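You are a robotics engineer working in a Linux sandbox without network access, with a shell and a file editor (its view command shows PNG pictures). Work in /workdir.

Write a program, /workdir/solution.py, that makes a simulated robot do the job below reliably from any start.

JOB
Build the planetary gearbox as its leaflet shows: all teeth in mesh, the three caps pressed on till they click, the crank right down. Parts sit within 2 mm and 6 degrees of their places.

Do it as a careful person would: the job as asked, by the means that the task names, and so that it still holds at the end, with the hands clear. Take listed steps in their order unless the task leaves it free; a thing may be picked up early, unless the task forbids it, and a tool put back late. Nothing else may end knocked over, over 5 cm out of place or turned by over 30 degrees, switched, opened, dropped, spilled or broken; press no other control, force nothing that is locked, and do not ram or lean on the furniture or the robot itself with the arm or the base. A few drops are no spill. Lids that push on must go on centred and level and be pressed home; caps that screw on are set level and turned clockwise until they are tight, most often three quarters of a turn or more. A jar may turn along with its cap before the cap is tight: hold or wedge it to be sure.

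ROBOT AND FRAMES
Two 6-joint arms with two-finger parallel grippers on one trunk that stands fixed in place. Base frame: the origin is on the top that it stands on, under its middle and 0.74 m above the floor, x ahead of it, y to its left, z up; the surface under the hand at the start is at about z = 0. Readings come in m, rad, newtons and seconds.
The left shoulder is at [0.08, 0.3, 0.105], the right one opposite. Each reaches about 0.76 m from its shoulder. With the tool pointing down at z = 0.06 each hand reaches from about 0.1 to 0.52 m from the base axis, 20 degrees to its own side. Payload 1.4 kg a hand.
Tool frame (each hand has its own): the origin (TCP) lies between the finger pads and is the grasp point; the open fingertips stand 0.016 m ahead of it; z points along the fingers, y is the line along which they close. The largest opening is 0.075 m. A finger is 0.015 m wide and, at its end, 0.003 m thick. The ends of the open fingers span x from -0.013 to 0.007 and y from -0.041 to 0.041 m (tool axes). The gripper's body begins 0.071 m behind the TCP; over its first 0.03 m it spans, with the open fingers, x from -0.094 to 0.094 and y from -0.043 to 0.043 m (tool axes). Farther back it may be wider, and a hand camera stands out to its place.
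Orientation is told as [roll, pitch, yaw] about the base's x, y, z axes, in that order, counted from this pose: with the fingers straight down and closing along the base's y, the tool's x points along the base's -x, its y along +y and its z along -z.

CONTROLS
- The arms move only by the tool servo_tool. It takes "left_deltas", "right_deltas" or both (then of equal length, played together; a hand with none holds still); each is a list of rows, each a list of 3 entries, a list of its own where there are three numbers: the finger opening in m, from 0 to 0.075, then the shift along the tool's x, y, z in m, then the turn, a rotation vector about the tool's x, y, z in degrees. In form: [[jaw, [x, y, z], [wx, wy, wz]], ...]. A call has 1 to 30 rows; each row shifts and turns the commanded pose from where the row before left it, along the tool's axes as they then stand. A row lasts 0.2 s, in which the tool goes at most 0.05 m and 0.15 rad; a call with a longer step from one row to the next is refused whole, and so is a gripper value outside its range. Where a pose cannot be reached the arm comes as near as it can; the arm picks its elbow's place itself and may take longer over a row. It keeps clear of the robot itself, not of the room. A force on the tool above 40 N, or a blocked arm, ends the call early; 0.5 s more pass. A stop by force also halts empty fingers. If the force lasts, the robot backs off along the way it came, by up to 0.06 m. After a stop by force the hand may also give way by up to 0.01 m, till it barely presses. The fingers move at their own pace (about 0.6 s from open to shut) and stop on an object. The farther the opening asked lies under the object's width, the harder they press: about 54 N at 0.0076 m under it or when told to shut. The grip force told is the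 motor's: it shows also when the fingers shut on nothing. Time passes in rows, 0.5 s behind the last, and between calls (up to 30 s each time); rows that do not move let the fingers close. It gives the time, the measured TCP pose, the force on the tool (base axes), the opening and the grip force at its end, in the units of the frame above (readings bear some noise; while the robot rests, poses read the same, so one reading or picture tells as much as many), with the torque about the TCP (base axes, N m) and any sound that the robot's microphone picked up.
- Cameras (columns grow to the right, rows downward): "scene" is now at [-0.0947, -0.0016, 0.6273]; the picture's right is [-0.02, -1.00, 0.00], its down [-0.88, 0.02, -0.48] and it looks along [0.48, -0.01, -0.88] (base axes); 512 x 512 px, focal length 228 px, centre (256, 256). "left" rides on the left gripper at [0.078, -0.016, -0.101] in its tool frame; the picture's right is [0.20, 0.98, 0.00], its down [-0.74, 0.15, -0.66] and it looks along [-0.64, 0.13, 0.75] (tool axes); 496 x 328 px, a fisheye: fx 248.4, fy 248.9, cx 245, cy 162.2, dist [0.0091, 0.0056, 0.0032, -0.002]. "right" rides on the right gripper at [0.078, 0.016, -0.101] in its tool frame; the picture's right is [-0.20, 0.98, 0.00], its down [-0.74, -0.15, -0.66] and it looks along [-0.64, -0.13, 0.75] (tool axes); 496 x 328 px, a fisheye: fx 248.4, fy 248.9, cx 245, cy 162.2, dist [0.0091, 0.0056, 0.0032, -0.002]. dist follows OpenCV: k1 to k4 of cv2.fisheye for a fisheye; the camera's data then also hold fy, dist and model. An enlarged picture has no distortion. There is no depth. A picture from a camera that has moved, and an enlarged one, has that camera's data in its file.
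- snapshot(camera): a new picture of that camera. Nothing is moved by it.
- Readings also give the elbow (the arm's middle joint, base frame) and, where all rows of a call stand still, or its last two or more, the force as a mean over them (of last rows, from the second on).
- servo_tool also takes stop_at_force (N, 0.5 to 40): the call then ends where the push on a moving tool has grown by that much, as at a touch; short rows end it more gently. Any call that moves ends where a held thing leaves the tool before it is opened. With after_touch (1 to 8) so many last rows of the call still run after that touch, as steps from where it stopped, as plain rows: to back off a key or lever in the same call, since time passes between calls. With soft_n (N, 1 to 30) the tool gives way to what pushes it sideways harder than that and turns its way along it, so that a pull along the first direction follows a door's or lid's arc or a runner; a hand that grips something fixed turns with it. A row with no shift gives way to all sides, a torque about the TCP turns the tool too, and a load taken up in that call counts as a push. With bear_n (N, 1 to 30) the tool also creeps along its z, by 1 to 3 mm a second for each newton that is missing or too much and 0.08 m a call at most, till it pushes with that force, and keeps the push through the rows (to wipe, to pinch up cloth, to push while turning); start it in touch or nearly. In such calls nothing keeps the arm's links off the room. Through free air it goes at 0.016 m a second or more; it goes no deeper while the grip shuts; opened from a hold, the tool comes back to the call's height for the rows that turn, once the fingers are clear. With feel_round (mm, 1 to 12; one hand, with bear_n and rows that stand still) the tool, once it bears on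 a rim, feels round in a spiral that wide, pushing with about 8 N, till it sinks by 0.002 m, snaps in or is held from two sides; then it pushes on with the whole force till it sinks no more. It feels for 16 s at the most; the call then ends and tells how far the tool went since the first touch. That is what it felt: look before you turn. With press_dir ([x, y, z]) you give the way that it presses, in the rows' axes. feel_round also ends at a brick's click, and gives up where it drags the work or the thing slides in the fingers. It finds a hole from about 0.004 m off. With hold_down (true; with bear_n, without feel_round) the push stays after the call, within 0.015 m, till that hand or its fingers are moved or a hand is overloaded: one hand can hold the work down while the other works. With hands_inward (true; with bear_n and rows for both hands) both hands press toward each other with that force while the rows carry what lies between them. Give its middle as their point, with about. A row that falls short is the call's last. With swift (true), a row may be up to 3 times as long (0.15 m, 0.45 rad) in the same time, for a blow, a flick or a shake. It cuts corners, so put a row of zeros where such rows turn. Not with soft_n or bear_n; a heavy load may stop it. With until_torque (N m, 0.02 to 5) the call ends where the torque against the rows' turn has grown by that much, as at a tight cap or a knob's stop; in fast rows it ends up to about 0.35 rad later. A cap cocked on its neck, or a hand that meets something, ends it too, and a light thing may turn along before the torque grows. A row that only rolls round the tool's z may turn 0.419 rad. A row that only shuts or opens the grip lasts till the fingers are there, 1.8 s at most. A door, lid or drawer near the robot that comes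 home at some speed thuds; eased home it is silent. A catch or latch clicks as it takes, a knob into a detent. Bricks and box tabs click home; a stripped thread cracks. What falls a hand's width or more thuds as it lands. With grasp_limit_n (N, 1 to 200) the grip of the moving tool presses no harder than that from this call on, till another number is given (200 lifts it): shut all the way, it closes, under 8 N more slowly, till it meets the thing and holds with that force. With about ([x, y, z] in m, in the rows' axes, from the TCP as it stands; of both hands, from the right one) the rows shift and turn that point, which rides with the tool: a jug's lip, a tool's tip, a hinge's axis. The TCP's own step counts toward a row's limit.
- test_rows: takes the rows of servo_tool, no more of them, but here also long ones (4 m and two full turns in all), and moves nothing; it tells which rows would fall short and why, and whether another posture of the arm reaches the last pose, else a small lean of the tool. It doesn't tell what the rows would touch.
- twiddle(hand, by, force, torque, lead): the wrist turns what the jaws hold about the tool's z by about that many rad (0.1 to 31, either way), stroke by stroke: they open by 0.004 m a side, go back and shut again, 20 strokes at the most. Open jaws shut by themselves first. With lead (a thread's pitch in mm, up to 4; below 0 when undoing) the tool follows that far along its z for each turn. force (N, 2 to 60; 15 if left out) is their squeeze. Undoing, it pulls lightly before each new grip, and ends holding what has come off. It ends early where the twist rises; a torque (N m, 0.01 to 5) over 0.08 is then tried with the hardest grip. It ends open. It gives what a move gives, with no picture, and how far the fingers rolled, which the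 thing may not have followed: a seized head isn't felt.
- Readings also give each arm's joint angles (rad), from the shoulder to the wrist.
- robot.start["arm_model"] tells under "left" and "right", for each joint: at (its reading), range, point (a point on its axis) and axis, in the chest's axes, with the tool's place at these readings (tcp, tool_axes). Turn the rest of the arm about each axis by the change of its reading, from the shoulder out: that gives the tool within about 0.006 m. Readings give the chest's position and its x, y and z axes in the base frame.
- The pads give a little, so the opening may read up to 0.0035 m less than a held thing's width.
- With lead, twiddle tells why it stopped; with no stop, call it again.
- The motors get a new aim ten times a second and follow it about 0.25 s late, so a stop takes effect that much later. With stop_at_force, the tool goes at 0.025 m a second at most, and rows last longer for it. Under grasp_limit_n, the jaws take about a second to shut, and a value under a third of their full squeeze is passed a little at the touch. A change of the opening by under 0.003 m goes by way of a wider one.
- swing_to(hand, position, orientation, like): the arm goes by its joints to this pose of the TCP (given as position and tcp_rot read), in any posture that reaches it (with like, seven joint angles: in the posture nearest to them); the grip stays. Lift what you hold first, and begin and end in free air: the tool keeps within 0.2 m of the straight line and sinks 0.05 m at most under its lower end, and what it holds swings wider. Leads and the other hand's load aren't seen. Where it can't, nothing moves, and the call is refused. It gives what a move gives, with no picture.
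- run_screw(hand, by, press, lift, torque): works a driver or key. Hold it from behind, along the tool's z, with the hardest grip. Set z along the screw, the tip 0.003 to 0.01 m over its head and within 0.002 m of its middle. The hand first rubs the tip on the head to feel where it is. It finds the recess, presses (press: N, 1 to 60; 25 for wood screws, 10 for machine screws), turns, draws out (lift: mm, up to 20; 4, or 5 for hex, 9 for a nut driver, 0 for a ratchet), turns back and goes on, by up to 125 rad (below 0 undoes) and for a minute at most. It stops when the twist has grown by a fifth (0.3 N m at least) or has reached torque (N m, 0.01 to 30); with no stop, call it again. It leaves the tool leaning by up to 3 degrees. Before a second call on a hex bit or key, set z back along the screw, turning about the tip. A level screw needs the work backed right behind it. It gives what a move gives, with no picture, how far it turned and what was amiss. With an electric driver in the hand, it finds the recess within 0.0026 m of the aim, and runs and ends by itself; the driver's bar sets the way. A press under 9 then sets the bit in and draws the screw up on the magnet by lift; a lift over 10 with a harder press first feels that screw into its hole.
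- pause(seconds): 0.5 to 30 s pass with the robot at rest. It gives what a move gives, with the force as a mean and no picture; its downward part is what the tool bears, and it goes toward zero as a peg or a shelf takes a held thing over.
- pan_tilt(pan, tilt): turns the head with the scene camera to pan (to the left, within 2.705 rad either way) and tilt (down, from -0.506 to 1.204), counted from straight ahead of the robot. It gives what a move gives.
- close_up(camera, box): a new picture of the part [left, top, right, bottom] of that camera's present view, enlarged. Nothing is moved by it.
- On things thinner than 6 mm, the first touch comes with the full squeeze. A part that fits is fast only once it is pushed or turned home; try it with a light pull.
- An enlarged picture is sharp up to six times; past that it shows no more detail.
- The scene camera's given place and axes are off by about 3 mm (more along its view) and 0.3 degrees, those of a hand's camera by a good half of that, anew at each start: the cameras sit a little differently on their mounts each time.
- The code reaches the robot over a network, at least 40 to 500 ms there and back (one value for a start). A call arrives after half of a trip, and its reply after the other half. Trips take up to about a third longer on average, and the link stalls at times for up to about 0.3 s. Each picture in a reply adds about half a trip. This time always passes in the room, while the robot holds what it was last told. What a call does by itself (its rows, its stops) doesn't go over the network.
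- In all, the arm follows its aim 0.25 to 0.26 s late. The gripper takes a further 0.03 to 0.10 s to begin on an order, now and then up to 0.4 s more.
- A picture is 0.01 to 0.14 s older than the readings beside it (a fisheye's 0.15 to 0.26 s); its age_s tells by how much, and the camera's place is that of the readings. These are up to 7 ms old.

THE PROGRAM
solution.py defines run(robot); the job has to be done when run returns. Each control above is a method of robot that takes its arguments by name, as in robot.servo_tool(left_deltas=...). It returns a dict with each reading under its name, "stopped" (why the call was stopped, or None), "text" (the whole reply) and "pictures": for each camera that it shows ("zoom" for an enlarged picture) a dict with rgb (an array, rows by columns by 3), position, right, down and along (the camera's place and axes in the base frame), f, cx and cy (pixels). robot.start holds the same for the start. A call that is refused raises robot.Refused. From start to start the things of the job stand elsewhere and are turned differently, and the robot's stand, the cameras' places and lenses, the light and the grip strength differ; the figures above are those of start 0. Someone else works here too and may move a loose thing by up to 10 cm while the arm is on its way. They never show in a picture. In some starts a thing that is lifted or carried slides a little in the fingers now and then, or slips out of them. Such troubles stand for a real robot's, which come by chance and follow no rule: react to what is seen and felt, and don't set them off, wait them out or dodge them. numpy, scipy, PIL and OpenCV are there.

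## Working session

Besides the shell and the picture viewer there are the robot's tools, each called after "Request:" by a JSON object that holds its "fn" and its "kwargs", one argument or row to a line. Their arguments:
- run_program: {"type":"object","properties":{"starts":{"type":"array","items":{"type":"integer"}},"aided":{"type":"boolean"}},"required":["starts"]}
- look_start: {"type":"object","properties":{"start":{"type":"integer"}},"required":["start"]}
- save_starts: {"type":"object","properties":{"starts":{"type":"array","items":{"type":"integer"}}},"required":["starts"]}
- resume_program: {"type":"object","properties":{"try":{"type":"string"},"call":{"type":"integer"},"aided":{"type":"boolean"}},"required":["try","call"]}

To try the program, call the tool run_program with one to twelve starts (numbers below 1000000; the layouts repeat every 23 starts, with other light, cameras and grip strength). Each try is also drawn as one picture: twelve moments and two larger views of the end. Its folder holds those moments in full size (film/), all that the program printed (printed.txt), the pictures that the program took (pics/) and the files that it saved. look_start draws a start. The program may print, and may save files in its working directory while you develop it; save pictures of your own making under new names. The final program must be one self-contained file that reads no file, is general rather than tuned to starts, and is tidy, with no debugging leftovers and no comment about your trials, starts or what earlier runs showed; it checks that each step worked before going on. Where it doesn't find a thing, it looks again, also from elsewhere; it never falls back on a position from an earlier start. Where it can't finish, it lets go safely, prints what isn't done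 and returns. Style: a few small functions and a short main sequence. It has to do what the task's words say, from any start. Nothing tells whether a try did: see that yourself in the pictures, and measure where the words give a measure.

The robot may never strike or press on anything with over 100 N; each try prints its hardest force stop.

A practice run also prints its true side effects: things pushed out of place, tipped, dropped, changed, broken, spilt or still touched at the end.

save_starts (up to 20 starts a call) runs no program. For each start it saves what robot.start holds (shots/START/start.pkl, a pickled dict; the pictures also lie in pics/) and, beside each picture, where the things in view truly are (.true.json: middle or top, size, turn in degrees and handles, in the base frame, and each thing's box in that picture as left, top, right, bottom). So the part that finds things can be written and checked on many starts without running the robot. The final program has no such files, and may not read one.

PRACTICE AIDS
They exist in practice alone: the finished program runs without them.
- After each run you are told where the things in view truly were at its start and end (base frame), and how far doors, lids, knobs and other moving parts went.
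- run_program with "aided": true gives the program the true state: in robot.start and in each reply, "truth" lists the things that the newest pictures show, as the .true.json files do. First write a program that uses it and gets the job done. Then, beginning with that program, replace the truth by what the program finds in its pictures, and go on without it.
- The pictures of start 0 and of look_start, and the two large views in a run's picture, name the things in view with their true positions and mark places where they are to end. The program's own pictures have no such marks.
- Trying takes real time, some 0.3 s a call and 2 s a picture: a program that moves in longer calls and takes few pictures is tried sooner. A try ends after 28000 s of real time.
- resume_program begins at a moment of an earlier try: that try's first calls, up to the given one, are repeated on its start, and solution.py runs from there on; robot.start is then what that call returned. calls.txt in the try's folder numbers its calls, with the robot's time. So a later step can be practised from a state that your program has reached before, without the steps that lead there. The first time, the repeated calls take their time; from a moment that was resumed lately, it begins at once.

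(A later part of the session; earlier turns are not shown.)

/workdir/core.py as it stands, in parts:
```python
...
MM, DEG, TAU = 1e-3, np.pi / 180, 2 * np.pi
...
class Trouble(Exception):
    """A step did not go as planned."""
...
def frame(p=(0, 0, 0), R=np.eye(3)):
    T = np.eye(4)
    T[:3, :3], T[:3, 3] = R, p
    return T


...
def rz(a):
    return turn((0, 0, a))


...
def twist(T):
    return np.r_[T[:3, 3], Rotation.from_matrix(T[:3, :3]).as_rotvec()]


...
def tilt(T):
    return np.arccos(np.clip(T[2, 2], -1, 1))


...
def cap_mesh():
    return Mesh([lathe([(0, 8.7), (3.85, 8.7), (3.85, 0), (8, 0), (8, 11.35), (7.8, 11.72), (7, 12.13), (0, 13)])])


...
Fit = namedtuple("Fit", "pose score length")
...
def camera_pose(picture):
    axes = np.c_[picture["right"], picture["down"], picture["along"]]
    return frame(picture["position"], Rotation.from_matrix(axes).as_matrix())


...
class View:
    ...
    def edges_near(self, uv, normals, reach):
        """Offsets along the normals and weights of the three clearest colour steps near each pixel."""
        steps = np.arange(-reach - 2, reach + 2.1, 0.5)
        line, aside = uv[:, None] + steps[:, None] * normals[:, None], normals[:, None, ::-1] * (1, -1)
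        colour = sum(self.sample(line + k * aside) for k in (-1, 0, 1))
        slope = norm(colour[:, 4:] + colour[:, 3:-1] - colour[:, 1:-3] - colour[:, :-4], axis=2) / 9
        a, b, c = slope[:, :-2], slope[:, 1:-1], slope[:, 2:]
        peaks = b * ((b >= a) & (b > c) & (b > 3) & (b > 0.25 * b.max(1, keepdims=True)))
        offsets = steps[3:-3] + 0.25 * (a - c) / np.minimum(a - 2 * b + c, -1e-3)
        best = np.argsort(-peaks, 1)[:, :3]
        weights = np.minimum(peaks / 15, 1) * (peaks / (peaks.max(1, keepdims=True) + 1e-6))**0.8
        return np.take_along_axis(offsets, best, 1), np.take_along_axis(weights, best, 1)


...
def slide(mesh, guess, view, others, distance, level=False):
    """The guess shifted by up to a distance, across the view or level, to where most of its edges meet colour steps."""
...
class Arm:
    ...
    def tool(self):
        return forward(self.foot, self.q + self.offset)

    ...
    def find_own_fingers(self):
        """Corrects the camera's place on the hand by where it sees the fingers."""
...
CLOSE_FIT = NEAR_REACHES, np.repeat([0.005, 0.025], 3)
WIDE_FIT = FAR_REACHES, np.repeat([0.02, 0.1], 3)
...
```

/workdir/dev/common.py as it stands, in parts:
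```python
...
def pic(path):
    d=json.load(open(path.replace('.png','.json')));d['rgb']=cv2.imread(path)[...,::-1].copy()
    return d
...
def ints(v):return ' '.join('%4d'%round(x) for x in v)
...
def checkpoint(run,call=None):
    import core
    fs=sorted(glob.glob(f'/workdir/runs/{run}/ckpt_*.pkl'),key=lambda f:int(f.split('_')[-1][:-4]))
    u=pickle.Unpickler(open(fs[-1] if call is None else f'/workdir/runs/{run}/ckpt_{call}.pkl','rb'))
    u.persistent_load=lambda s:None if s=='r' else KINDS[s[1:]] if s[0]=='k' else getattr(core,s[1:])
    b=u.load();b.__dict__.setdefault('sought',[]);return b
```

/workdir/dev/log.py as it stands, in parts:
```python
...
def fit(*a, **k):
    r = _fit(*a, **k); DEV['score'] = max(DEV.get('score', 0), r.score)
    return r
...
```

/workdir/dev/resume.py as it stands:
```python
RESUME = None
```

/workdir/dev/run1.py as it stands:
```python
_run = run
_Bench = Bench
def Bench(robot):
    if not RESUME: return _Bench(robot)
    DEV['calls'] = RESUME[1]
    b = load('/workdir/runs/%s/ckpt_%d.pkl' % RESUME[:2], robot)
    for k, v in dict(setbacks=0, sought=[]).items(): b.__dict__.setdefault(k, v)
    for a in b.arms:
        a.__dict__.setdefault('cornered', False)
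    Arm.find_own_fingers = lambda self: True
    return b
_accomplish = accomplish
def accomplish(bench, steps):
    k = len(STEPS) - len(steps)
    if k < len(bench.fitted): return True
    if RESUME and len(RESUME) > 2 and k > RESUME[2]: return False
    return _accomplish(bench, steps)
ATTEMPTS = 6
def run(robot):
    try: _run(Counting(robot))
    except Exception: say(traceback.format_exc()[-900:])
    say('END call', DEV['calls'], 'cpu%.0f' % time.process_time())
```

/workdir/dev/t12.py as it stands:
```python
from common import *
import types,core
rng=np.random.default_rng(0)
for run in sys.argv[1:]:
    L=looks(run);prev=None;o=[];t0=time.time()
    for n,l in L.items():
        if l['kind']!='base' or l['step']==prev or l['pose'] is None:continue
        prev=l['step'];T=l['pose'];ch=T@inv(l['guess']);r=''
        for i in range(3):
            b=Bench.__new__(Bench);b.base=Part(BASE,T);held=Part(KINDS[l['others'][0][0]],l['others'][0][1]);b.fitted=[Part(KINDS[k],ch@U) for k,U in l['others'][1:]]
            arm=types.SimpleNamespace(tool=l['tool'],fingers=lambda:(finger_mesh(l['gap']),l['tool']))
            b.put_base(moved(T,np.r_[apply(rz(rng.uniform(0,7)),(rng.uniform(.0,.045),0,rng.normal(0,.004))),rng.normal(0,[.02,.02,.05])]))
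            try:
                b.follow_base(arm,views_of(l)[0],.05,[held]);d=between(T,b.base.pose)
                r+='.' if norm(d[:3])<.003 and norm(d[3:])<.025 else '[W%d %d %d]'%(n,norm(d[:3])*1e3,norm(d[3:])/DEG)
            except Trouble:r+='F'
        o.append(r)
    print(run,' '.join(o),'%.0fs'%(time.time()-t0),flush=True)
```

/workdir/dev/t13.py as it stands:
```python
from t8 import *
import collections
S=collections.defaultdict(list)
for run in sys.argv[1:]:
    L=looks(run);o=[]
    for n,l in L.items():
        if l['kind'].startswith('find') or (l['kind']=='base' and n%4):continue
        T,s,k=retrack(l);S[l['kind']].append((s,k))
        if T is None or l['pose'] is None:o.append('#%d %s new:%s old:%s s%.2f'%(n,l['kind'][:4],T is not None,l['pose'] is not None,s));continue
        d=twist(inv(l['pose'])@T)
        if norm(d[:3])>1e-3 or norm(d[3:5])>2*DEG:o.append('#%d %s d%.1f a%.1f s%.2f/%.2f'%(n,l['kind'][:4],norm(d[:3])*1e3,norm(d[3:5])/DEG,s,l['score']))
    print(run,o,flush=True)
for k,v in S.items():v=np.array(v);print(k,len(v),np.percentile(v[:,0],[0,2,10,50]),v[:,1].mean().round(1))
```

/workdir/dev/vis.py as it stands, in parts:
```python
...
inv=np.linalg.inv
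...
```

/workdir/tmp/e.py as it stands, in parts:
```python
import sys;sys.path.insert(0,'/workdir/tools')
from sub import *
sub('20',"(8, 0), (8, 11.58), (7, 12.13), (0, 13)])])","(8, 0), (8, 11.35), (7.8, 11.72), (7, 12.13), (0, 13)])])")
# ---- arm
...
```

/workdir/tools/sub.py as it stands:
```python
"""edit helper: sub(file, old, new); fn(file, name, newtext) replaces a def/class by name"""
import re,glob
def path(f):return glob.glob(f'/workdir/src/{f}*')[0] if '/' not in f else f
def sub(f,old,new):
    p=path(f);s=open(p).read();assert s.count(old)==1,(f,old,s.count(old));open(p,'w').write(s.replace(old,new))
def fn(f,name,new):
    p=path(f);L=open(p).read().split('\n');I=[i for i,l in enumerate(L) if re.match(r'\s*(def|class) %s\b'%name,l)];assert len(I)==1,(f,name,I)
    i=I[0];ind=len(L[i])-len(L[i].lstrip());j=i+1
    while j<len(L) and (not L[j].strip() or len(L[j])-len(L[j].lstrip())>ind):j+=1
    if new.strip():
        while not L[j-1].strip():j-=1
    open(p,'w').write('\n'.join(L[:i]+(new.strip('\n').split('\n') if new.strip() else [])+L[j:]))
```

View /workdir/tmp/a.png

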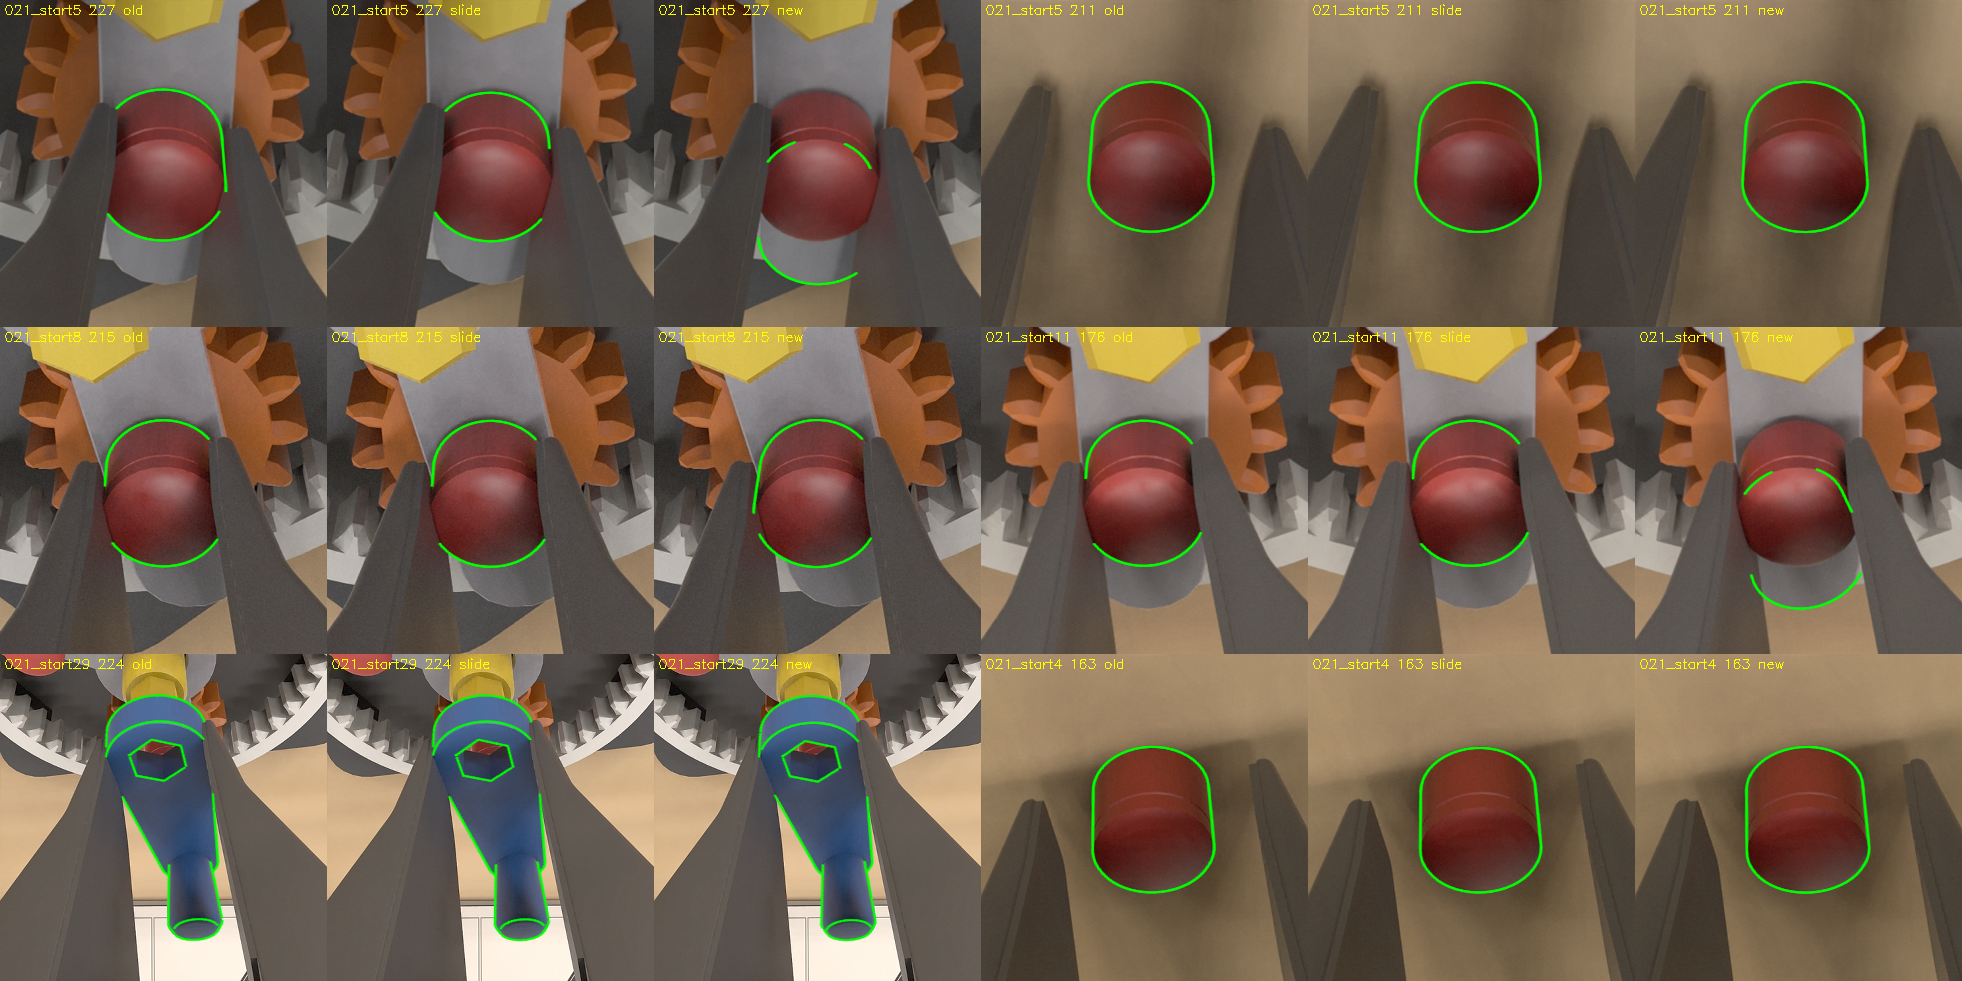

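```bash
cd /workdir && python - <<'EOF'
import sys;sys.path.insert(0,'/workdir/tools')
from sub import *
sub('20',"(8, 0), (8, 11.35), (7.8, 11.72), (7, 12.13), (0, 13)])])","(8, 0), (8, 11.58), (7, 12.13), (0, 13)])])")
sub('30',"        weights = np.minimum(peaks / 15, 1) * (peaks","        clear = np.clip(colour.mean((1, 2))[:, None] / 27, 8, 15)\n        weights = np.minimum(peaks / clear, 1) * (peaks")
EOF
tools/build.sh dev/log.py dev/resume.py dev/run1.py
cd dev; export OMP_NUM_THREADS=1; (python t13.py 021_start{0,1,2,3,4,5} > ../tmp/o1.txt 2>&1 & python t13.py 021_start{29,7,8,9,10,11} > ../tmp/o2.txt 2>&1; wait; cat ../tmp/o1.txt ../tmp/o2.txt); (python t12.py 021_start{0,1,2,3,4,5} > ../tmp/o1.txt 2>&1 & python t12.py 021_start{29,7,8,9,10,11} > ../tmp/o2.txt 2>&1; wait; cat ../tmp/o1.txt ../tmp/o2.txt)
```

```text
021_start0 []
021_start1 []
021_start2 ['#93 plan new:False old:False s0.08']
021_start3 []
021_start4 []
021_start5 ['#227 cap d2.1 a1.5 s0.92/0.54']
bearing 63 [0.68 0.69 0.7  0.76] 1.0
base 167 [0.57 0.6  0.65 0.79] 1.3
ring gear 74 [0.64 0.67 0.69 0.75] 1.1
planet gear 236 [0.08 0.62 0.65 0.69] 1.1
sun gear 86 [0.61 0.62 0.64 0.71] 2.0
carrier 61 [0.82 0.82 0.84 0.89] 1.0
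cap 178 [0.63 0.65 0.73 0.86] 1.0
crank 66 [0.61 0.61 0.65 0.72] 1.3
021_start29 ['#216 cran d2.1 a1.6 s0.73/0.56', '#220 cran d2.1 a1.4 s0.58/0.72', '#224 cran d1.7 a1.6 s0.58/0.68']
021_start7 ['#175 cap d1.1 a0.8 s0.79/0.59', '#244 cran d2.6 a1.1 s0.51/0.46']
021_start8 []
021_start9 ['#5 bear d1.1 a3.3 s0.81/0.49']
021_start10 ['#28 base new:False old:False s0.25']
021_start11 ['#208 cap new:True old:False s0.58']
bearing 77 [0.56 0.68 0.74 0.76] 1.2
base 97 [0.25 0.61 0.64 0.75] 1.3
ring gear 67 [0.65 0.66 0.67 0.73] 1.0
planet gear 236 [0.6  0.61 0.62 0.68] 1.1
sun gear 59 [0.61 0.63 0.64 0.71] 2.0
carrier 57 [0.82 0.83 0.85 0.91] 1.0
cap 129 [0.58 0.64 0.73 0.86] 1.2
crank 44 [0.48 0.48 0.58 0.71] 4.5
021_start0 ... ... ... ... ... ... 1s
021_start1 ... ... ... ... ... ... ... ..[W154 5 2] ... 3s
021_start2 ... ... ... ... ... ... ... .F. ... ... ... 5s
021_start3 ... ... ... ... ... ... ... .[W166 2 2]. ... ... ... 5s
021_start4 ... ... ... ... ... ..F ... ... ... ... ... 5s
021_start5 ... ... ... ... ... ... ... ... ... ... ... 2s
021_start29 ... ... ... ... ... ... ... ... ... ... F.F 6s
021_start7 ... ... ... ... ... ... ... ... ... ... ... 3s
021_start8 ... ... ... ... ... ... [W143 25 4].. ... ... ... ..[W225 4 4] 5s
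021_start9 ... ... ... ... 1s
021_start10 ... ... ... ... ... ..F 3s
021_start11 ... ... ... ... ... ... ... ... ... 3s
```

```bash
cd /workdir && python - <<'EOF'
import sys;sys.path.insert(0,'/workdir/tools')
from sub import *
fn('60','track','''
    def track(self, arm, part, view, within, also=()):
        """Where a part is in a view, given that it is about where it was."""
        mesh, screens = part.kind.mesh, self.screens(arm, part, also)
        pivot, best = frame(part.middle, arm.tool[:3, :3]), Fit(part.pose, 0.0, 0.0)
        for k, turned in enumerate([frame()] * 3 + [R(a * DEG) for a in (8, -8, 20, -20) for R in (ry, rz, rx)]):
            guess = slide(mesh, pivot @ turned @ inv(pivot) @ part.pose, view, screens, within) if k else part.pose
            for spin in np.arange(0, 0.9 * part.kind.period, part.kind.pitch):
                pose, score, length = fit(mesh, guess @ rz(spin), [view], screens, *(WIDE_FIT if k > 1 else CLOSE_FIT))
                score -= 0.3 * tilt(inv(part.pose) @ pose) + 0.02 * (k > 1)
                best = max(best, Fit(pose, score, length), key=lambda f: f.score)
            if k > 1 and best.score > 0.62:
                break
        if best.score < 0.43:
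            raise Trouble(f"the {part.kind.name} is not where it was")
        return best.pose
''')
EOF
tools/build.sh dev/log.py dev/resume.py dev/run1.py
cd dev; export OMP_NUM_THREADS=1; (python t13.py 021_start{0,1,2,3,4,5} > ../tmp/o1.txt 2>&1 & python t13.py 021_start{29,7,8,9,10,11} > ../tmp/o2.txt 2>&1; wait; cat ../tmp/o1.txt ../tmp/o2.txt); python - <<'EOF'
from common import *
for s in (0,1,2,3,4,5,29,7,8,9,10,11):
    run='021_start%d'%s;b=checkpoint(run,2);o=[]
    for arm,f in zip(b.arms,sorted(glob.glob(f'/workdir/runs/{run}/pics/00[12]_zoom.png'))):
        old=arm.mount;arm.mount=inv(arm.tool)@camera_pose(arm.lens);arm.picture=lambda *a:pic(f)
        o.append((bool(arm.find_own_fingers()),ints(twist(inv(old)@arm.mount)[:3]*1e4)))
    print(s,o)
EOF
```

```text
021_start0 []
021_start1 []
021_start2 ['#93 plan new:False old:False s0.08', '#250 cran d1.1 a2.4 s0.66/0.63']
021_start3 []
021_start4 []
021_start5 ['#227 cap d2.1 a1.5 s0.92/0.54']
bearing 63 [0.68 0.69 0.7  0.76] 3.0
base 167 [0.56 0.6  0.66 0.79] 3.4
ring gear 74 [0.67 0.67 0.7  0.75] 3.0
planet gear 236 [0.08 0.62 0.65 0.69] 3.3
sun gear 86 [0.61 0.62 0.64 0.71] 6.8
carrier 61 [0.82 0.82 0.84 0.89] 3.0
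cap 178 [0.63 0.66 0.74 0.86] 3.0
crank 66 [0.61 0.62 0.65 0.72] 4.3
021_start29 ['#193 cap d1.0 a1.0 s0.86/0.73', '#216 cran d2.1 a1.6 s0.73/0.56', '#220 cran d2.0 a1.4 s0.57/0.72', '#224 cran d1.3 a1.2 s0.58/0.68']
021_start7 ['#175 cap d1.1 a0.8 s0.79/0.59']
021_start8 []
021_start9 ['#5 bear d1.1 a3.3 s0.81/0.49']
021_start10 ['#28 base new:False old:False s0.25']
021_start11 ['#208 cap new:True old:False s0.58']
bearing 77 [0.56 0.69 0.74 0.76] 3.2
base 97 [0.25 0.61 0.65 0.75] 3.4
ring gear 67 [0.66 0.66 0.68 0.73] 3.0
planet gear 236 [0.6  0.61 0.63 0.68] 3.9
sun gear 59 [0.61 0.63 0.65 0.71] 6.4
carrier 57 [0.82 0.83 0.85 0.91] 3.0
cap 129 [0.58 0.67 0.74 0.86] 3.2
crank 44 [0.47 0.49 0.58 0.71] 6.2
0 [(True, '   0    0    0'), (True, '   0    0    0')]
1 [(True, '   0    0    0'), (True, '   0    0    0')]
2 [(True, '   0    0    0'), (True, '   0    0    0')]
3 [(True, '   0    0    0'), (True, '   0    0    0')]
4 [(True, '   0    0    0'), (True, '   0    0    0')]
5 [(True, '   0    0    0'), (True, '   0    0    0')]
29 [(True, '   0    0    0'), (True, '   0    0    0')]
7 [(True, '   0    0    0'), (True, '   0    0    0')]
8 [(True, '   0    0    0'), (True, '   0    0    0')]
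9 [(True, '   0    0    0'), (True, '   0    0    0')]
10 [(True, '   0    0    0'), (True, '   0    0    0')]
11 [(True, '   0    0    0'), (True, '   0    0    0')]
```

Request:
{"fn": "run_program", "kwargs": {
  "starts": [0,1,2,7,9,10,11,26,27,28,52,31],
  "aided": true
}}

```text
start 0: the program ran to its end; ended at 943 s after 684 calls; force stops 0; side effects: none; picture: runs/023_start0/film.png
truly, at the start (base frame, m): gearbox base middle [0.24, -0.063, 0.023], turned -105.0 degrees; red-sealed bearing middle [0.294, -0.247, 0.022], turned -79.0 degrees; ring gear middle [0.422, 0.123, 0.007], turned -81.0 degrees; planet gear middle [0.205, 0.071, 0.007], turned -161.0 degrees; planet gear middle [0.224, 0.162, 0.007], turned -74.0 degrees; planet gear middle [0.097, 0.141, 0.007], turned 34.0 degrees; sun gear middle [0.237, -0.236, 0.025], turned -102.0 degrees; three-armed carrier middle [0.43, -0.252, 0.022], turned -71.0 degrees; crank middle [0.431, -0.133, 0.017], turned 154.0 degrees; post cap middle [0.357, -0.024, 0.007], turned -100.0 degrees; post cap middle [0.472, 0.022, 0.007], turned 52.0 degrees; post cap middle [0.41, -0.001, 0.007], turned -124.0 degrees; thumb nut middle [0.33, 0.325, 0.015], turned -90.0 degrees; gearbox parts board middle [0.377, -0.265, 0.012], turned -79.0 degrees; thumb nut middle [0.33, 0.385, 0.015], turned -90.0 degrees; reject tray middle [0.22, 0.335, 0.013], turned -90.0 degrees
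truly, at the end (base frame, m): gearbox base middle [0.244, -0.056, 0.023], turned -105.0 degrees; ring gear middle [0.244, -0.056, 0.024], turned -124.0 degrees; planet gear middle [0.277, -0.065, 0.024], turned -129.0 degrees; planet gear middle [0.235, -0.023, 0.024], turned -128.0 degrees; planet gear middle [0.221, -0.08, 0.024], turned 13.0 degrees; sun gear middle [0.244, -0.057, 0.037], turned -81.0 degrees; three-armed carrier middle [0.241, -0.044, 0.034], turned 15.0 degrees; crank middle [0.227, -0.073, 0.067], turned -136.0 degrees; post cap middle [0.277, -0.065, 0.043], turned -153.0 degrees; post cap middle [0.22, -0.08, 0.043], turned 32.0 degrees; post cap middle [0.236, -0.023, 0.043], turned -104.0 degrees; burnt hotend middle [0.232, 0.652, 0.024], turned -90.0 degrees; cooling fan middle [0.345, 0.585, 0.005], turned -90.0 degrees; black-sealed bearing middle [0.005, -0.553, 0.022], turned -90.0 degrees; slatted cowl middle [0.36, 0.485, 0.01], turned -90.0 degrees; hotend rest middle [0.225, 0.68, 0.012], turned -90.0 degrees
The gearbox is built.

start 1: the program ran to its end; ended at 1092 s after 749 calls; force stops 0; side effects: none; picture: runs/023_start1/film.png
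truly, at the start (base frame, m): gearbox base middle [0.163, 0.026, 0.023], turned -141.0 degrees; red-sealed bearing middle [0.241, -0.19, 0.022], turned -70.0 degrees; ring gear middle [0.389, 0.295, 0.007], turned 170.0 degrees; planet gear middle [0.306, 0.146, 0.007], turned -101.0 degrees; planet gear middle [0.135, 0.204, 0.007], turned -135.0 degrees; planet gear middle [0.25, 0.326, 0.007], turned 32.0 degrees; sun gear middle [0.153, -0.187, 0.027], turned 149.0 degrees; three-armed carrier middle [0.377, -0.176, 0.022], turned -62.0 degrees; crank middle [0.313, 0.032, 0.017], turned -44.0 degrees; post cap middle [0.442, 0.165, 0.007], turned -170.0 degrees; post cap middle [0.457, -0.016, 0.007], turned 87.0 degrees; post cap middle [0.413, -0.043, 0.007], turned -125.0 degrees; gearbox parts board middle [0.326, -0.196, 0.012], turned -70.0 degrees; thumb nut middle [0.33, 0.425, 0.015], turned -90.0 degrees; thumb nut middle [0.33, 0.485, 0.015], turned -90.0 degrees; reject tray middle [0.22, 0.435, 0.013], turned -90.0 degrees
truly, at the end (base frame, m): gearbox base middle [0.173, 0.029, 0.023], turned -139.0 degrees; ring gear middle [0.173, 0.029, 0.024], turned 54.0 degrees; planet gear middle [0.184, 0.061, 0.024], turned -94.0 degrees; planet gear middle [0.195, 0.003, 0.024], turned -168.0 degrees; planet gear middle [0.14, 0.023, 0.024], turned 25.0 degrees; sun gear middle [0.173, 0.029, 0.037], turned -171.0 degrees; three-armed carrier middle [0.178, 0.042, 0.034], turned -19.0 degrees; crank middle [0.188, 0.011, 0.067], turned -50.0 degrees; post cap middle [0.14, 0.023, 0.043], turned 123.0 degrees; post cap middle [0.184, 0.061, 0.043], turned 81.0 degrees; slatted cowl middle [0.36, 0.585, 0.01], turned -90.0 degrees; thumb nut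 middle [0.33, 0.485, 0.015], turned -90.0 degrees; cooling fan middle [0.345, 0.685, 0.005], turned -90.0 degrees; reject tray middle [0.22, 0.435, 0.013], turned -90.0 degrees; black-sealed bearing middle [0.005, -0.517, 0.022], turned -90.0 degrees; thumb nut middle [0.33, 0.425, 0.015], turned -90.0 degrees
The gearbox is built.

start 2: the program ran to its end; ended at 653 s after 645 calls; force stops 0; side effects: none; picture: runs/023_start2/film.png
truly, at the start (base frame, m): gearbox base middle [0.26, -0.273, 0.023], turned -59.0 degrees; red-sealed bearing middle [0.227, -0.426, 0.022], turned -90.0 degrees; ring gear middle [0.384, -0.021, 0.007], turned -67.0 degrees; planet gear middle [0.185, -0.133, 0.007], turned -76.0 degrees; planet gear middle [0.238, -0.028, 0.007], turned -71.0 degrees; planet gear middle [0.127, -0.003, 0.007], turned 4.0 degrees; sun gear middle [0.282, -0.568, 0.027], turned 57.0 degrees; three-armed carrier middle [0.36, -0.458, 0.022], turned -82.0 degrees; crank middle [0.397, -0.303, 0.017], turned 95.0 degrees; post cap middle [0.443, -0.197, 0.007], turned 124.0 degrees; post cap middle [0.405, -0.211, 0.007], turned 63.0 degrees; post cap middle [0.357, -0.141, 0.007], turned 148.0 degrees; slatted cowl middle [0.36, 0.285, 0.01], turned -90.0 degrees; cooling fan middle [0.345, 0.385, 0.005], turned -90.0 degrees; printhead leaflet middle [0.559, 0.31, 0.133], turned -90.0 degrees; thumb nut middle [0.33, 0.185, 0.015], turned -90.0 degrees
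truly, at the end (base frame, m): gearbox base middle [0.266, -0.277, 0.023], turned -60.0 degrees; ring gear middle [0.266, -0.277, 0.024], turned -88.0 degrees; planet gear middle [0.295, -0.26, 0.024], turned -84.0 degrees; planet gear middle [0.236, -0.26, 0.024], turned -86.0 degrees; planet gear middle [0.266, -0.311, 0.024], turned -61.0 degrees; sun gear middle [0.265, -0.277, 0.037], turned 85.0 degrees; three-armed carrier middle [0.277, -0.27, 0.034], turned -60.0 degrees; crank middle [0.245, -0.264, 0.067], turned 148.0 degrees; post cap middle [0.266, -0.31, 0.043], turned -27.0 degrees; post cap middle [0.295, -0.26, 0.043], turned 64.0 degrees; new hotend middle [0.232, 0.508, 0.024], turned -90.0 degrees; hotend rest middle [0.225, 0.48, 0.012], turned -90.0 degrees; burnt hotend middle [0.232, 0.452, 0.024], turned -90.0 degrees; hotend clamp middle [0.34, 0.47, 0.007], turned -90.0 degrees; cooling fan middle [0.345, 0.385, 0.005], turned -90.0 degrees; black-sealed bearing middle [0.005, -0.753, 0.022], turned -90.0 degrees
The gearbox is built.

start 7: the program ran to its end; ended at 708 s after 683 calls; force stops 0; side effects: none; picture: runs/023_start7/film.png
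truly, at the start (base frame, m): gearbox base middle [0.266, -0.242, 0.023], turned -89.0 degrees; red-sealed bearing middle [0.191, -0.428, 0.022], turned -84.0 degrees; ring gear middle [0.385, -0.048, 0.007], turned 18.0 degrees; planet gear middle [0.152, -0.084, 0.007], turned -161.0 degrees; planet gear middle [0.127, -0.163, 0.007], turned -149.0 degrees; planet gear middle [0.257, -0.047, 0.007], turned -51.0 degrees; sun gear middle [0.257, -0.57, 0.027], turned 35.0 degrees; three-armed carrier middle [0.326, -0.448, 0.022], turned -76.0 degrees; crank middle [0.424, -0.315, 0.017], turned -43.0 degrees; post cap middle [0.445, -0.157, 0.007], turned -106.0 degrees; post cap middle [0.387, -0.236, 0.007], turned 132.0 degrees; post cap middle [0.439, -0.225, 0.007], turned 146.0 degrees; slatted cowl middle [0.36, 0.285, 0.01], turned -90.0 degrees; cooling fan middle [0.345, 0.385, 0.005], turned -90.0 degrees; printhead leaflet middle [0.559, 0.31, 0.133], turned -90.0 degrees; thumb nut middle [0.33, 0.185, 0.015], turned -90.0 degrees
truly, at the end (base frame, m): gearbox base middle [0.268, -0.251, 0.023], turned -90.0 degrees; ring gear middle [0.269, -0.251, 0.024], turned 9.0 degrees; planet gear middle [0.251, -0.222, 0.024], turned -168.0 degrees; planet gear middle [0.302, -0.251, 0.024], turned -167.0 degrees; planet gear middle [0.252, -0.28, 0.024], turned -47.0 degrees; sun gear middle [0.268, -0.251, 0.037], turned 60.0 degrees; three-armed carrier middle [0.281, -0.251, 0.034], turned -90.0 degrees; crank middle [0.291, -0.251, 0.067], turned 0.0 degrees; post cap middle [0.252, -0.28, 0.043], turned -138.0 degrees; post cap middle [0.251, -0.222, 0.043], turned 70.0 degrees; new hotend middle [0.232, 0.508, 0.024], turned -90.0 degrees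; hotend rest middle [0.225, 0.48, 0.012], turned -90.0 degrees; burnt hotend middle [0.232, 0.452, 0.024], turned -90.0 degrees; hotend clamp middle [0.34, 0.47, 0.007], turned -90.0 degrees; cooling fan middle [0.345, 0.385, 0.005], turned -90.0 degrees; black-sealed bearing middle [0.005, -0.753, 0.022], turned -90.0 degrees
Fitting the sun gear: the right arm stopped: stopped in row 11 (right hand): the held thing left the tool; the commanded pose is now the measured one.
The gearbox is built.

start 9: the program ran to its end; ended at 1001 s after 786 calls; force stops 0; side effects: none; picture: runs/023_start9/film.png
truly, at the start (base frame, m): gearbox base middle [0.146, -0.124, 0.023], turned -78.0 degrees; red-sealed bearing middle [0.166, -0.265, 0.022], turned -97.0 degrees; ring gear middle [0.33, 0.091, 0.007], turned -106.0 degrees; planet gear middle [0.19, 0.052, 0.007], turned -108.0 degrees; planet gear middle [0.21, 0.131, 0.007], turned -161.0 degrees; planet gear middle [0.022, 0.099, 0.007], turned 67.0 degrees; sun gear middle [0.24, -0.425, 0.027], turned -116.0 degrees; three-armed carrier middle [0.294, -0.312, 0.022], turned -89.0 degrees; crank middle [0.319, -0.176, 0.017], turned 177.0 degrees; post cap middle [0.262, -0.133, 0.007], turned -103.0 degrees; post cap middle [0.208, -0.013, 0.007], turned -103.0 degrees; post cap middle [0.375, -0.028, 0.007], turned -112.0 degrees; thumb nut middle [0.28, 0.275, 0.015], turned -90.0 degrees; thumb nut middle [0.28, 0.335, 0.015], turned -90.0 degrees; gearbox parts board middle [0.24, -0.308, 0.012], turned -97.0 degrees; slatted cowl middle [0.31, 0.435, 0.01], turned -90.0 degrees
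truly, at the end (base frame, m): gearbox base middle [0.149, -0.126, 0.023], turned -77.0 degrees; ring gear middle [0.149, -0.126, 0.024], turned -118.0 degrees; planet gear middle [0.182, -0.118, 0.024], turned 152.0 degrees; planet gear middle [0.126, -0.102, 0.024], turned -114.0 degrees; planet gear middle [0.14, -0.159, 0.024], turned 54.0 degrees; sun gear middle [0.149, -0.127, 0.037], turned -39.0 degrees; three-armed carrier middle [0.162, -0.123, 0.034], turned -77.0 degrees; crank middle [0.143, -0.15, 0.067], turned -105.0 degrees; post cap middle [0.182, -0.118, 0.043], turned -107.0 degrees; post cap middle [0.126, -0.102, 0.043], turned -135.0 degrees; post cap middle [0.14, -0.159, 0.043], turned -153.0 degrees; hotend clamp middle [0.29, 0.62, 0.007], turned -90.0 degrees; cooling fan middle [0.295, 0.535, 0.005], turned -90.0 degrees; black-sealed bearing middle [-0.045, -0.603, 0.022], turned -90.0 degrees; black-sealed bearing middle [-0.045, -0.667, 0.022], turned -90.0 degrees; slatted cowl middle [0.31, 0.435, 0.01], turned -90.0 degrees
Fitting the crank: the right arm stopped: stopped in row 7 (right hand): the held thing left the tool; the commanded pose is now the measured one.
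The gearbox is built.

start 10: the program ran to its end; ended at 1253 s after 830 calls; force stops 0; side effects: none; picture: runs/023_start10/film.png
truly, at the start (base frame, m): gearbox base middle [0.232, 0.044, 0.023], turned -34.0 degrees; red-sealed bearing middle [0.224, -0.18, 0.022], turned -86.0 degrees; ring gear middle [0.357, 0.237, 0.007], turned -85.0 degrees; planet gear middle [0.166, 0.195, 0.007], turned 168.0 degrees; planet gear middle [0.23, 0.287, 0.007], turned -85.0 degrees; planet gear middle [0.365, 0.34, 0.007], turned 89.0 degrees; sun gear middle [0.256, -0.356, 0.014], turned 30.0 degrees; three-armed carrier middle [0.359, -0.204, 0.022], turned -78.0 degrees; crank middle [0.411, -0.055, 0.017], turned 38.0 degrees; post cap middle [0.464, 0.027, 0.007], turned 124.0 degrees; post cap middle [0.367, 0.023, 0.007], turned 151.0 degrees; post cap middle [0.39, 0.104, 0.007], turned -112.0 degrees; gearbox parts board middle [0.304, -0.209, 0.012], turned -86.0 degrees; thumb nut middle [0.33, 0.425, 0.015], turned -90.0 degrees; thumb nut middle [0.33, 0.485, 0.015], turned -90.0 degrees; reject tray middle [0.22, 0.435, 0.013], turned -90.0 degrees
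truly, at the end (base frame, m): gearbox base middle [0.238, 0.048, 0.023], turned -34.0 degrees; red-sealed bearing middle [0.238, 0.048, 0.013], turned -70.0 degrees; ring gear middle [0.237, 0.049, 0.024], turned 159.0 degrees; planet gear middle [0.257, 0.077, 0.024], turned 130.0 degrees; planet gear middle [0.204, 0.051, 0.024], turned -87.0 degrees; planet gear middle [0.252, 0.018, 0.024], turned 128.0 degrees; sun gear middle [0.238, 0.048, 0.037], turned -5.0 degrees; three-armed carrier middle [0.245, 0.06, 0.034], turned -34.0 degrees; crank middle [0.251, 0.067, 0.067], turned 55.0 degrees; post cap middle [0.252, 0.018, 0.043], turned 146.0 degrees; post cap middle [0.257, 0.076, 0.043], turned -169.0 degrees; post cap middle [0.204, 0.051, 0.043], turned 157.0 degrees; slatted cowl middle [0.36, 0.585, 0.01], turned -90.0 degrees; thumb nut middle [0.33, 0.485, 0.015], turned -90.0 degrees; cooling fan middle [0.345, 0.685, 0.005], turned -90.0 degrees; black-sealed bearing middle [0.005, -0.517, 0.022], turned -90.0 degrees
Fitting the ring gear: the ring gear is gone.
Fitting the ring gear: the ring gear is gone.
The gearbox is built.

start 11: the program ran to its end; ended at 1602 s after 1333 calls; force stops 0; side effects: none; picture: runs/023_start11/film.png
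truly, at the start (base frame, m): gearbox base middle [0.264, -0.193, 0.023], turned -99.0 degrees; red-sealed bearing middle [0.227, -0.326, 0.022], turned -90.0 degrees; ring gear middle [0.409, 0.042, 0.007], turned -166.0 degrees; planet gear middle [0.105, -0.155, 0.007], turned -75.0 degrees; planet gear middle [0.174, -0.029, 0.007], turned 127.0 degrees; planet gear middle [0.271, 0.077, 0.007], turned 17.0 degrees; sun gear middle [0.348, -0.455, 0.027], turned 61.0 degrees; three-armed carrier middle [0.36, -0.358, 0.022], turned -82.0 degrees; crank middle [0.408, -0.233, 0.017], turned -48.0 degrees; post cap middle [0.374, -0.141, 0.007], turned 72.0 degrees; post cap middle [0.479, -0.101, 0.007], turned 77.0 degrees; post cap middle [0.434, -0.165, 0.007], turned 28.0 degrees; thumb nut middle [0.33, 0.285, 0.015], turned -90.0 degrees; thumb nut middle [0.33, 0.225, 0.015], turned -90.0 degrees; slatted cowl middle [0.36, 0.385, 0.01], turned -90.0 degrees; gearbox parts board middle [0.305, -0.36, 0.012], turned -90.0 degrees
truly, at the end (base frame, m): gearbox base middle [0.264, -0.194, 0.023], turned -99.0 degrees; red-sealed bearing middle [0.362, -0.084, 0.004], turned -16.0 degrees; ring gear middle [0.409, 0.042, 0.007], turned -166.0 degrees; planet gear middle [0.105, -0.155, 0.007], turned -75.0 degrees; planet gear middle [0.174, -0.029, 0.007], turned 127.0 degrees; planet gear middle [0.271, 0.077, 0.007], turned 17.0 degrees; sun gear middle [0.348, -0.455, 0.027], turned 61.0 degrees; three-armed carrier middle [0.36, -0.358, 0.022], turned -82.0 degrees; crank middle [0.408, -0.233, 0.017], turned -48.0 degrees; post cap middle [0.479, -0.101, 0.007], turned 77.0 degrees; burnt hotend middle [0.232, 0.552, 0.024], turned -90.0 degrees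; hotend rest middle [0.225, 0.58, 0.012], turned -90.0 degrees; hotend clamp middle [0.34, 0.57, 0.007], turned -90.0 degrees; cooling fan middle [0.345, 0.485, 0.005], turned -90.0 degrees; black-sealed bearing middle [0.005, -0.653, 0.022], turned -90.0 degrees; slatted cowl middle [0.36, 0.385, 0.01], turned -90.0 degrees
Fitting the bearing: the bearing does not go in.
Fitting the bearing: the bearing does not go in.
Fitting the bearing: the bearing does not go in.
Fitting the bearing: the bearing does not go in.
Not fitted: bearing, ring gear, planet gear, planet gear, planet gear, sun gear, carrier, cap, cap, cap, crank

start 26: the program ran to its end; ended at 939 s after 706 calls; force stops 0; side effects: none; picture: runs/023_start26/film.png
truly, at the start (base frame, m): gearbox base middle [0.29, -0.26, 0.023], turned -90.0 degrees; ring gear middle [0.396, -0.059, 0.007], turned -80.0 degrees; planet gear middle [0.176, -0.144, 0.007], turned -31.0 degrees; planet gear middle [0.273, -0.074, 0.007], turned -45.0 degrees; planet gear middle [0.125, -0.068, 0.007], turned -149.0 degrees; sun gear middle [0.184, -0.553, 0.014], turned -35.0 degrees; three-armed carrier middle [0.292, -0.428, 0.022], turned -87.0 degrees; crank middle [0.436, -0.368, 0.017], turned -74.0 degrees; post cap middle [0.466, -0.288, 0.007], turned 3.0 degrees; post cap middle [0.427, -0.202, 0.007], turned -18.0 degrees; post cap middle [0.421, -0.289, 0.007], turned -94.0 degrees; slatted cowl middle [0.36, 0.285, 0.01], turned -90.0 degrees; cooling fan middle [0.345, 0.385, 0.005], turned -90.0 degrees; printhead leaflet middle [0.559, 0.31, 0.133], turned -90.0 degrees; thumb nut middle [0.33, 0.185, 0.015], turned -90.0 degrees; thumb nut middle [0.33, 0.125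, 0.015], turned -90.0 degrees
truly, at the end (base frame, m): gearbox base middle [0.294, -0.256, 0.023], turned -91.0 degrees; ring gear middle [0.294, -0.256, 0.024], turned -92.0 degrees; planet gear middle [0.328, -0.257, 0.024], turned -18.0 degrees; planet gear middle [0.278, -0.227, 0.024], turned -67.0 degrees; planet gear middle [0.276, -0.286, 0.024], turned -161.0 degrees; sun gear middle [0.295, -0.256, 0.037], turned 171.0 degrees; three-armed carrier middle [0.307, -0.256, 0.034], turned -91.0 degrees; crank middle [0.318, -0.257, 0.067], turned -3.0 degrees; post cap middle [0.276, -0.285, 0.043], turned 79.0 degrees; post cap middle [0.278, -0.227, 0.043], turned -78.0 degrees; new hotend middle [0.232, 0.508, 0.024], turned -90.0 degrees; hotend rest middle [0.225, 0.48, 0.012], turned -90.0 degrees; burnt hotend middle [0.232, 0.452, 0.024], turned -90.0 degrees; hotend clamp middle [0.34, 0.47, 0.007], turned -90.0 degrees; cooling fan middle [0.345, 0.385, 0.005], turned -90.0 degrees; black-sealed bearing middle [0.005, -0.753, 0.022], turned -90.0 degrees
The gearbox is built.

start 27: the program ran to its end; ended at 806 s after 709 calls; force stops 0; side effects: none; picture: runs/023_start27/film.png
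truly, at the start (base frame, m): gearbox base middle [0.264, -0.268, 0.023], turned -87.0 degrees; red-sealed bearing middle [0.235, -0.455, 0.022], turned -82.0 degrees; ring gear middle [0.34, -0.034, 0.007], turned 91.0 degrees; planet gear middle [0.129, -0.208, 0.007], turned 77.0 degrees; planet gear middle [0.234, -0.092, 0.007], turned 108.0 degrees; planet gear middle [0.177, 0.014, 0.007], turned -173.0 degrees; sun gear middle [0.297, -0.606, 0.014], turned 10.0 degrees; three-armed carrier middle [0.371, -0.469, 0.022], turned -74.0 degrees; crank middle [0.431, -0.364, 0.017], turned -10.0 degrees; post cap middle [0.439, -0.297, 0.007], turned -28.0 degrees; post cap middle [0.449, -0.193, 0.007], turned -112.0 degrees; post cap middle [0.424, -0.129, 0.007], turned 159.0 degrees; slatted cowl middle [0.36, 0.285, 0.01], turned -90.0 degrees; cooling fan middle [0.345, 0.385, 0.005], turned -90.0 degrees; printhead leaflet middle [0.559, 0.31, 0.133], turned -90.0 degrees; thumb nut middle [0.33, 0.185, 0.015], turned -90.0 degrees
truly, at the end (base frame, m): gearbox base middle [0.27, -0.26, 0.023], turned -88.0 degrees; ring gear middle [0.271, -0.26, 0.024], turned 70.0 degrees; planet gear middle [0.303, -0.259, 0.024], turned 70.0 degrees; planet gear middle [0.252, -0.232, 0.024], turned 118.0 degrees; planet gear middle [0.254, -0.29, 0.024], turned 170.0 degrees; sun gear middle [0.269, -0.26, 0.037], turned 124.0 degrees; three-armed carrier middle [0.282, -0.26, 0.034], turned -88.0 degrees; crank middle [0.292, -0.26, 0.067], turned 2.0 degrees; post cap middle [0.252, -0.232, 0.043], turned 174.0 degrees; post cap middle [0.254, -0.29, 0.043], turned 143.0 degrees; new hotend middle [0.232, 0.508, 0.024], turned -90.0 degrees; hotend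 rest middle [0.225, 0.48, 0.012], turned -90.0 degrees; burnt hotend middle [0.232, 0.452, 0.024], turned -90.0 degrees; hotend clamp middle [0.34, 0.47, 0.007], turned -90.0 degrees; cooling fan middle [0.345, 0.385, 0.005], turned -90.0 degrees; black-sealed bearing middle [0.005, -0.753, 0.022], turned -90.0 degrees
The gearbox is built.

start 28: the program ran to its end; ended at 843 s after 657 calls; force stops 0; side effects: none; picture: runs/023_start28/film.png
truly, at the start (base frame, m): gearbox base middle [0.189, 0.026, 0.023], turned -51.0 degrees; red-sealed bearing middle [0.241, -0.147, 0.022], turned -91.0 degrees; ring gear middle [0.373, 0.242, 0.007], turned -75.0 degrees; planet gear middle [0.18, 0.174, 0.007], turned -80.0 degrees; planet gear middle [0.255, 0.192, 0.007], turned -80.0 degrees; planet gear middle [0.201, 0.284, 0.007], turned 105.0 degrees; sun gear middle [0.133, -0.161, 0.027], turned -15.0 degrees; three-armed carrier middle [0.373, -0.181, 0.022], turned -83.0 degrees; crank middle [0.345, 0.069, 0.017], turned -119.0 degrees; post cap middle [0.358, 0.139, 0.007], turned -144.0 degrees; post cap middle [0.41, 0.086, 0.007], turned 108.0 degrees; post cap middle [0.382, -0.061, 0.007], turned -110.0 degrees; thumb nut middle [0.33, 0.425, 0.015], turned -90.0 degrees; gearbox parts board middle [0.318, -0.182, 0.012], turned -91.0 degrees; thumb nut middle [0.33, 0.485, 0.015], turned -90.0 degrees; reject tray middle [0.22, 0.435, 0.013], turned -90.0 degrees
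truly, at the end (base frame, m): gearbox base middle [0.189, 0.016, 0.023], turned -49.0 degrees; red-sealed bearing middle [0.189, 0.016, 0.013], turned -93.0 degrees; ring gear middle [0.188, 0.017, 0.024], turned 158.0 degrees; planet gear middle [0.215, 0.038, 0.024], turned -134.0 degrees; planet gear middle [0.157, 0.027, 0.024], turned -86.0 degrees; planet gear middle [0.195, -0.017, 0.024], turned 7.0 degrees; sun gear middle [0.19, 0.015, 0.037], turned 48.0 degrees; three-armed carrier middle [0.199, 0.025, 0.034], turned -49.0 degrees; crank middle [0.196, -0.007, 0.067], turned -76.0 degrees; post cap middle [0.215, 0.038, 0.043], turned 171.0 degrees; post cap middle [0.195, -0.017, 0.043], turned 27.0 degrees; post cap middle [0.157, 0.027, 0.043], turned -85.0 degrees; thumb nut middle [0.33, 0.485, 0.015], turned -90.0 degrees; slatted cowl middle [0.36, 0.585, 0.01], turned -90.0 degrees; reject tray middle [0.22, 0.435, 0.013], turned -90.0 degrees; thumb nut middle [0.33, 0.425, 0.015], turned -90.0 degrees
The gearbox is built.

start 52: the program ran to its end; ended at 1017 s after 806 calls; force stops 0; side effects: none; picture: runs/023_start52/film.png
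truly, at the start (base frame, m): gearbox base middle [0.303, -0.224, 0.023], turned -84.0 degrees; red-sealed bearing middle [0.231, -0.427, 0.022], turned -85.0 degrees; ring gear middle [0.384, -0.032, 0.007], turned -84.0 degrees; planet gear middle [0.169, -0.211, 0.007], turned 107.0 degrees; planet gear middle [0.213, -0.056, 0.007], turned -18.0 degrees; planet gear middle [0.101, -0.091, 0.007], turned 9.0 degrees; sun gear middle [0.155, -0.485, 0.027], turned -27.0 degrees; three-armed carrier middle [0.366, -0.447, 0.022], turned -77.0 degrees; crank middle [0.471, -0.374, 0.017], turned -84.0 degrees; post cap middle [0.456, -0.125, 0.007], turned 172.0 degrees; post cap middle [0.423, -0.208, 0.007], turned 68.0 degrees; post cap middle [0.415, -0.157, 0.007], turned -86.0 degrees; slatted cowl middle [0.36, 0.285, 0.01], turned -90.0 degrees; cooling fan middle [0.345, 0.385, 0.005], turned -90.0 degrees; printhead leaflet middle [0.559, 0.31, 0.133], turned -90.0 degrees; thumb nut middle [0.33, 0.185, 0.015], turned -90.0 degrees
truly, at the end (base frame, m): gearbox base middle [0.307, -0.227, 0.023], turned -84.0 degrees; red-sealed bearing middle [0.308, -0.227, 0.013], turned -35.0 degrees; ring gear middle [0.308, -0.226, 0.024], turned -45.0 degrees; planet gear middle [0.341, -0.223, 0.024], turned 128.0 degrees; planet gear middle [0.288, -0.199, 0.024], turned 7.0 degrees; planet gear middle [0.294, -0.258, 0.024], turned -17.0 degrees; sun gear middle [0.308, -0.227, 0.037], turned -114.0 degrees; three-armed carrier middle [0.32, -0.226, 0.034], turned -84.0 degrees; crank middle [0.33, -0.225, 0.067], turned 6.0 degrees; post cap middle [0.294, -0.258, 0.043], turned 75.0 degrees; post cap middle [0.287, -0.199, 0.043], turned -62.0 degrees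; new hotend middle [0.232, 0.508, 0.024], turned -90.0 degrees; hotend rest middle [0.225, 0.48, 0.012], turned -90.0 degrees; burnt hotend middle [0.232, 0.452, 0.024], turned -90.0 degrees; hotend clamp middle [0.34, 0.47, 0.007], turned -90.0 degrees; cooling fan middle [0.345, 0.385, 0.005], turned -90.0 degrees
The gearbox is built.

start 31: the program ran to its end; ended at 805 s after 638 calls; force stops 0; side effects: none; picture: runs/023_start31/film.png
truly, at the start (base frame, m): gearbox base middle [0.293, -0.231, 0.023], turned 0.0 degrees; red-sealed bearing middle [0.155, -0.449, 0.022], turned -94.0 degrees; ring gear middle [0.398, -0.06, 0.007], turned 28.0 degrees; planet gear middle [0.147, -0.167, 0.007], turned 97.0 degrees; planet gear middle [0.232, -0.098, 0.007], turned 106.0 degrees; planet gear middle [0.147, -0.036, 0.007], turned 63.0 degrees; sun gear middle [0.346, -0.356, 0.027], turned 153.0 degrees; three-armed carrier middle [0.286, -0.489, 0.022], turned -86.0 degrees; crank middle [0.445, -0.37, 0.017], turned -174.0 degrees; post cap middle [0.476, -0.314, 0.007], turned -28.0 degrees; post cap middle [0.451, -0.228, 0.007], turned -69.0 degrees; post cap middle [0.413, -0.295, 0.007], turned 41.0 degrees; slatted cowl middle [0.36, 0.285, 0.01], turned -90.0 degrees; cooling fan middle [0.345, 0.385, 0.005], turned -90.0 degrees; printhead leaflet middle [0.559, 0.31, 0.133], turned -90.0 degrees; thumb nut middle [0.33, 0.185, 0.015], turned -90.0 degrees
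truly, at the end (base frame, m): gearbox base middle [0.294, -0.223, 0.023], turned 0.0 degrees; ring gear middle [0.293, -0.223, 0.024], turned -22.0 degrees; planet gear middle [0.264, -0.239, 0.024], turned 114.0 degrees; planet gear middle [0.294, -0.189, 0.024], turned 89.0 degrees; planet gear middle [0.323, -0.239, 0.024], turned 42.0 degrees; sun gear middle [0.294, -0.223, 0.037], turned 150.0 degrees; three-armed carrier middle [0.305, -0.229, 0.034], turned -120.0 degrees; crank middle [0.274, -0.234, 0.067], turned -150.0 degrees; post cap middle [0.323, -0.24, 0.043], turned 19.0 degrees; post cap middle [0.294, -0.189, 0.043], turned 161.0 degrees; new hotend middle [0.232, 0.508, 0.024], turned -90.0 degrees; hotend rest middle [0.225, 0.48, 0.012], turned -90.0 degrees; burnt hotend middle [0.232, 0.452, 0.024], turned -90.0 degrees; hotend clamp middle [0.34, 0.47, 0.007], turned -90.0 degrees; cooling fan middle [0.345, 0.385, 0.005], turned -90.0 degrees; black-sealed bearing middle [0.005, -0.753, 0.022], turned -90.0 degrees
The gearbox is built.
```

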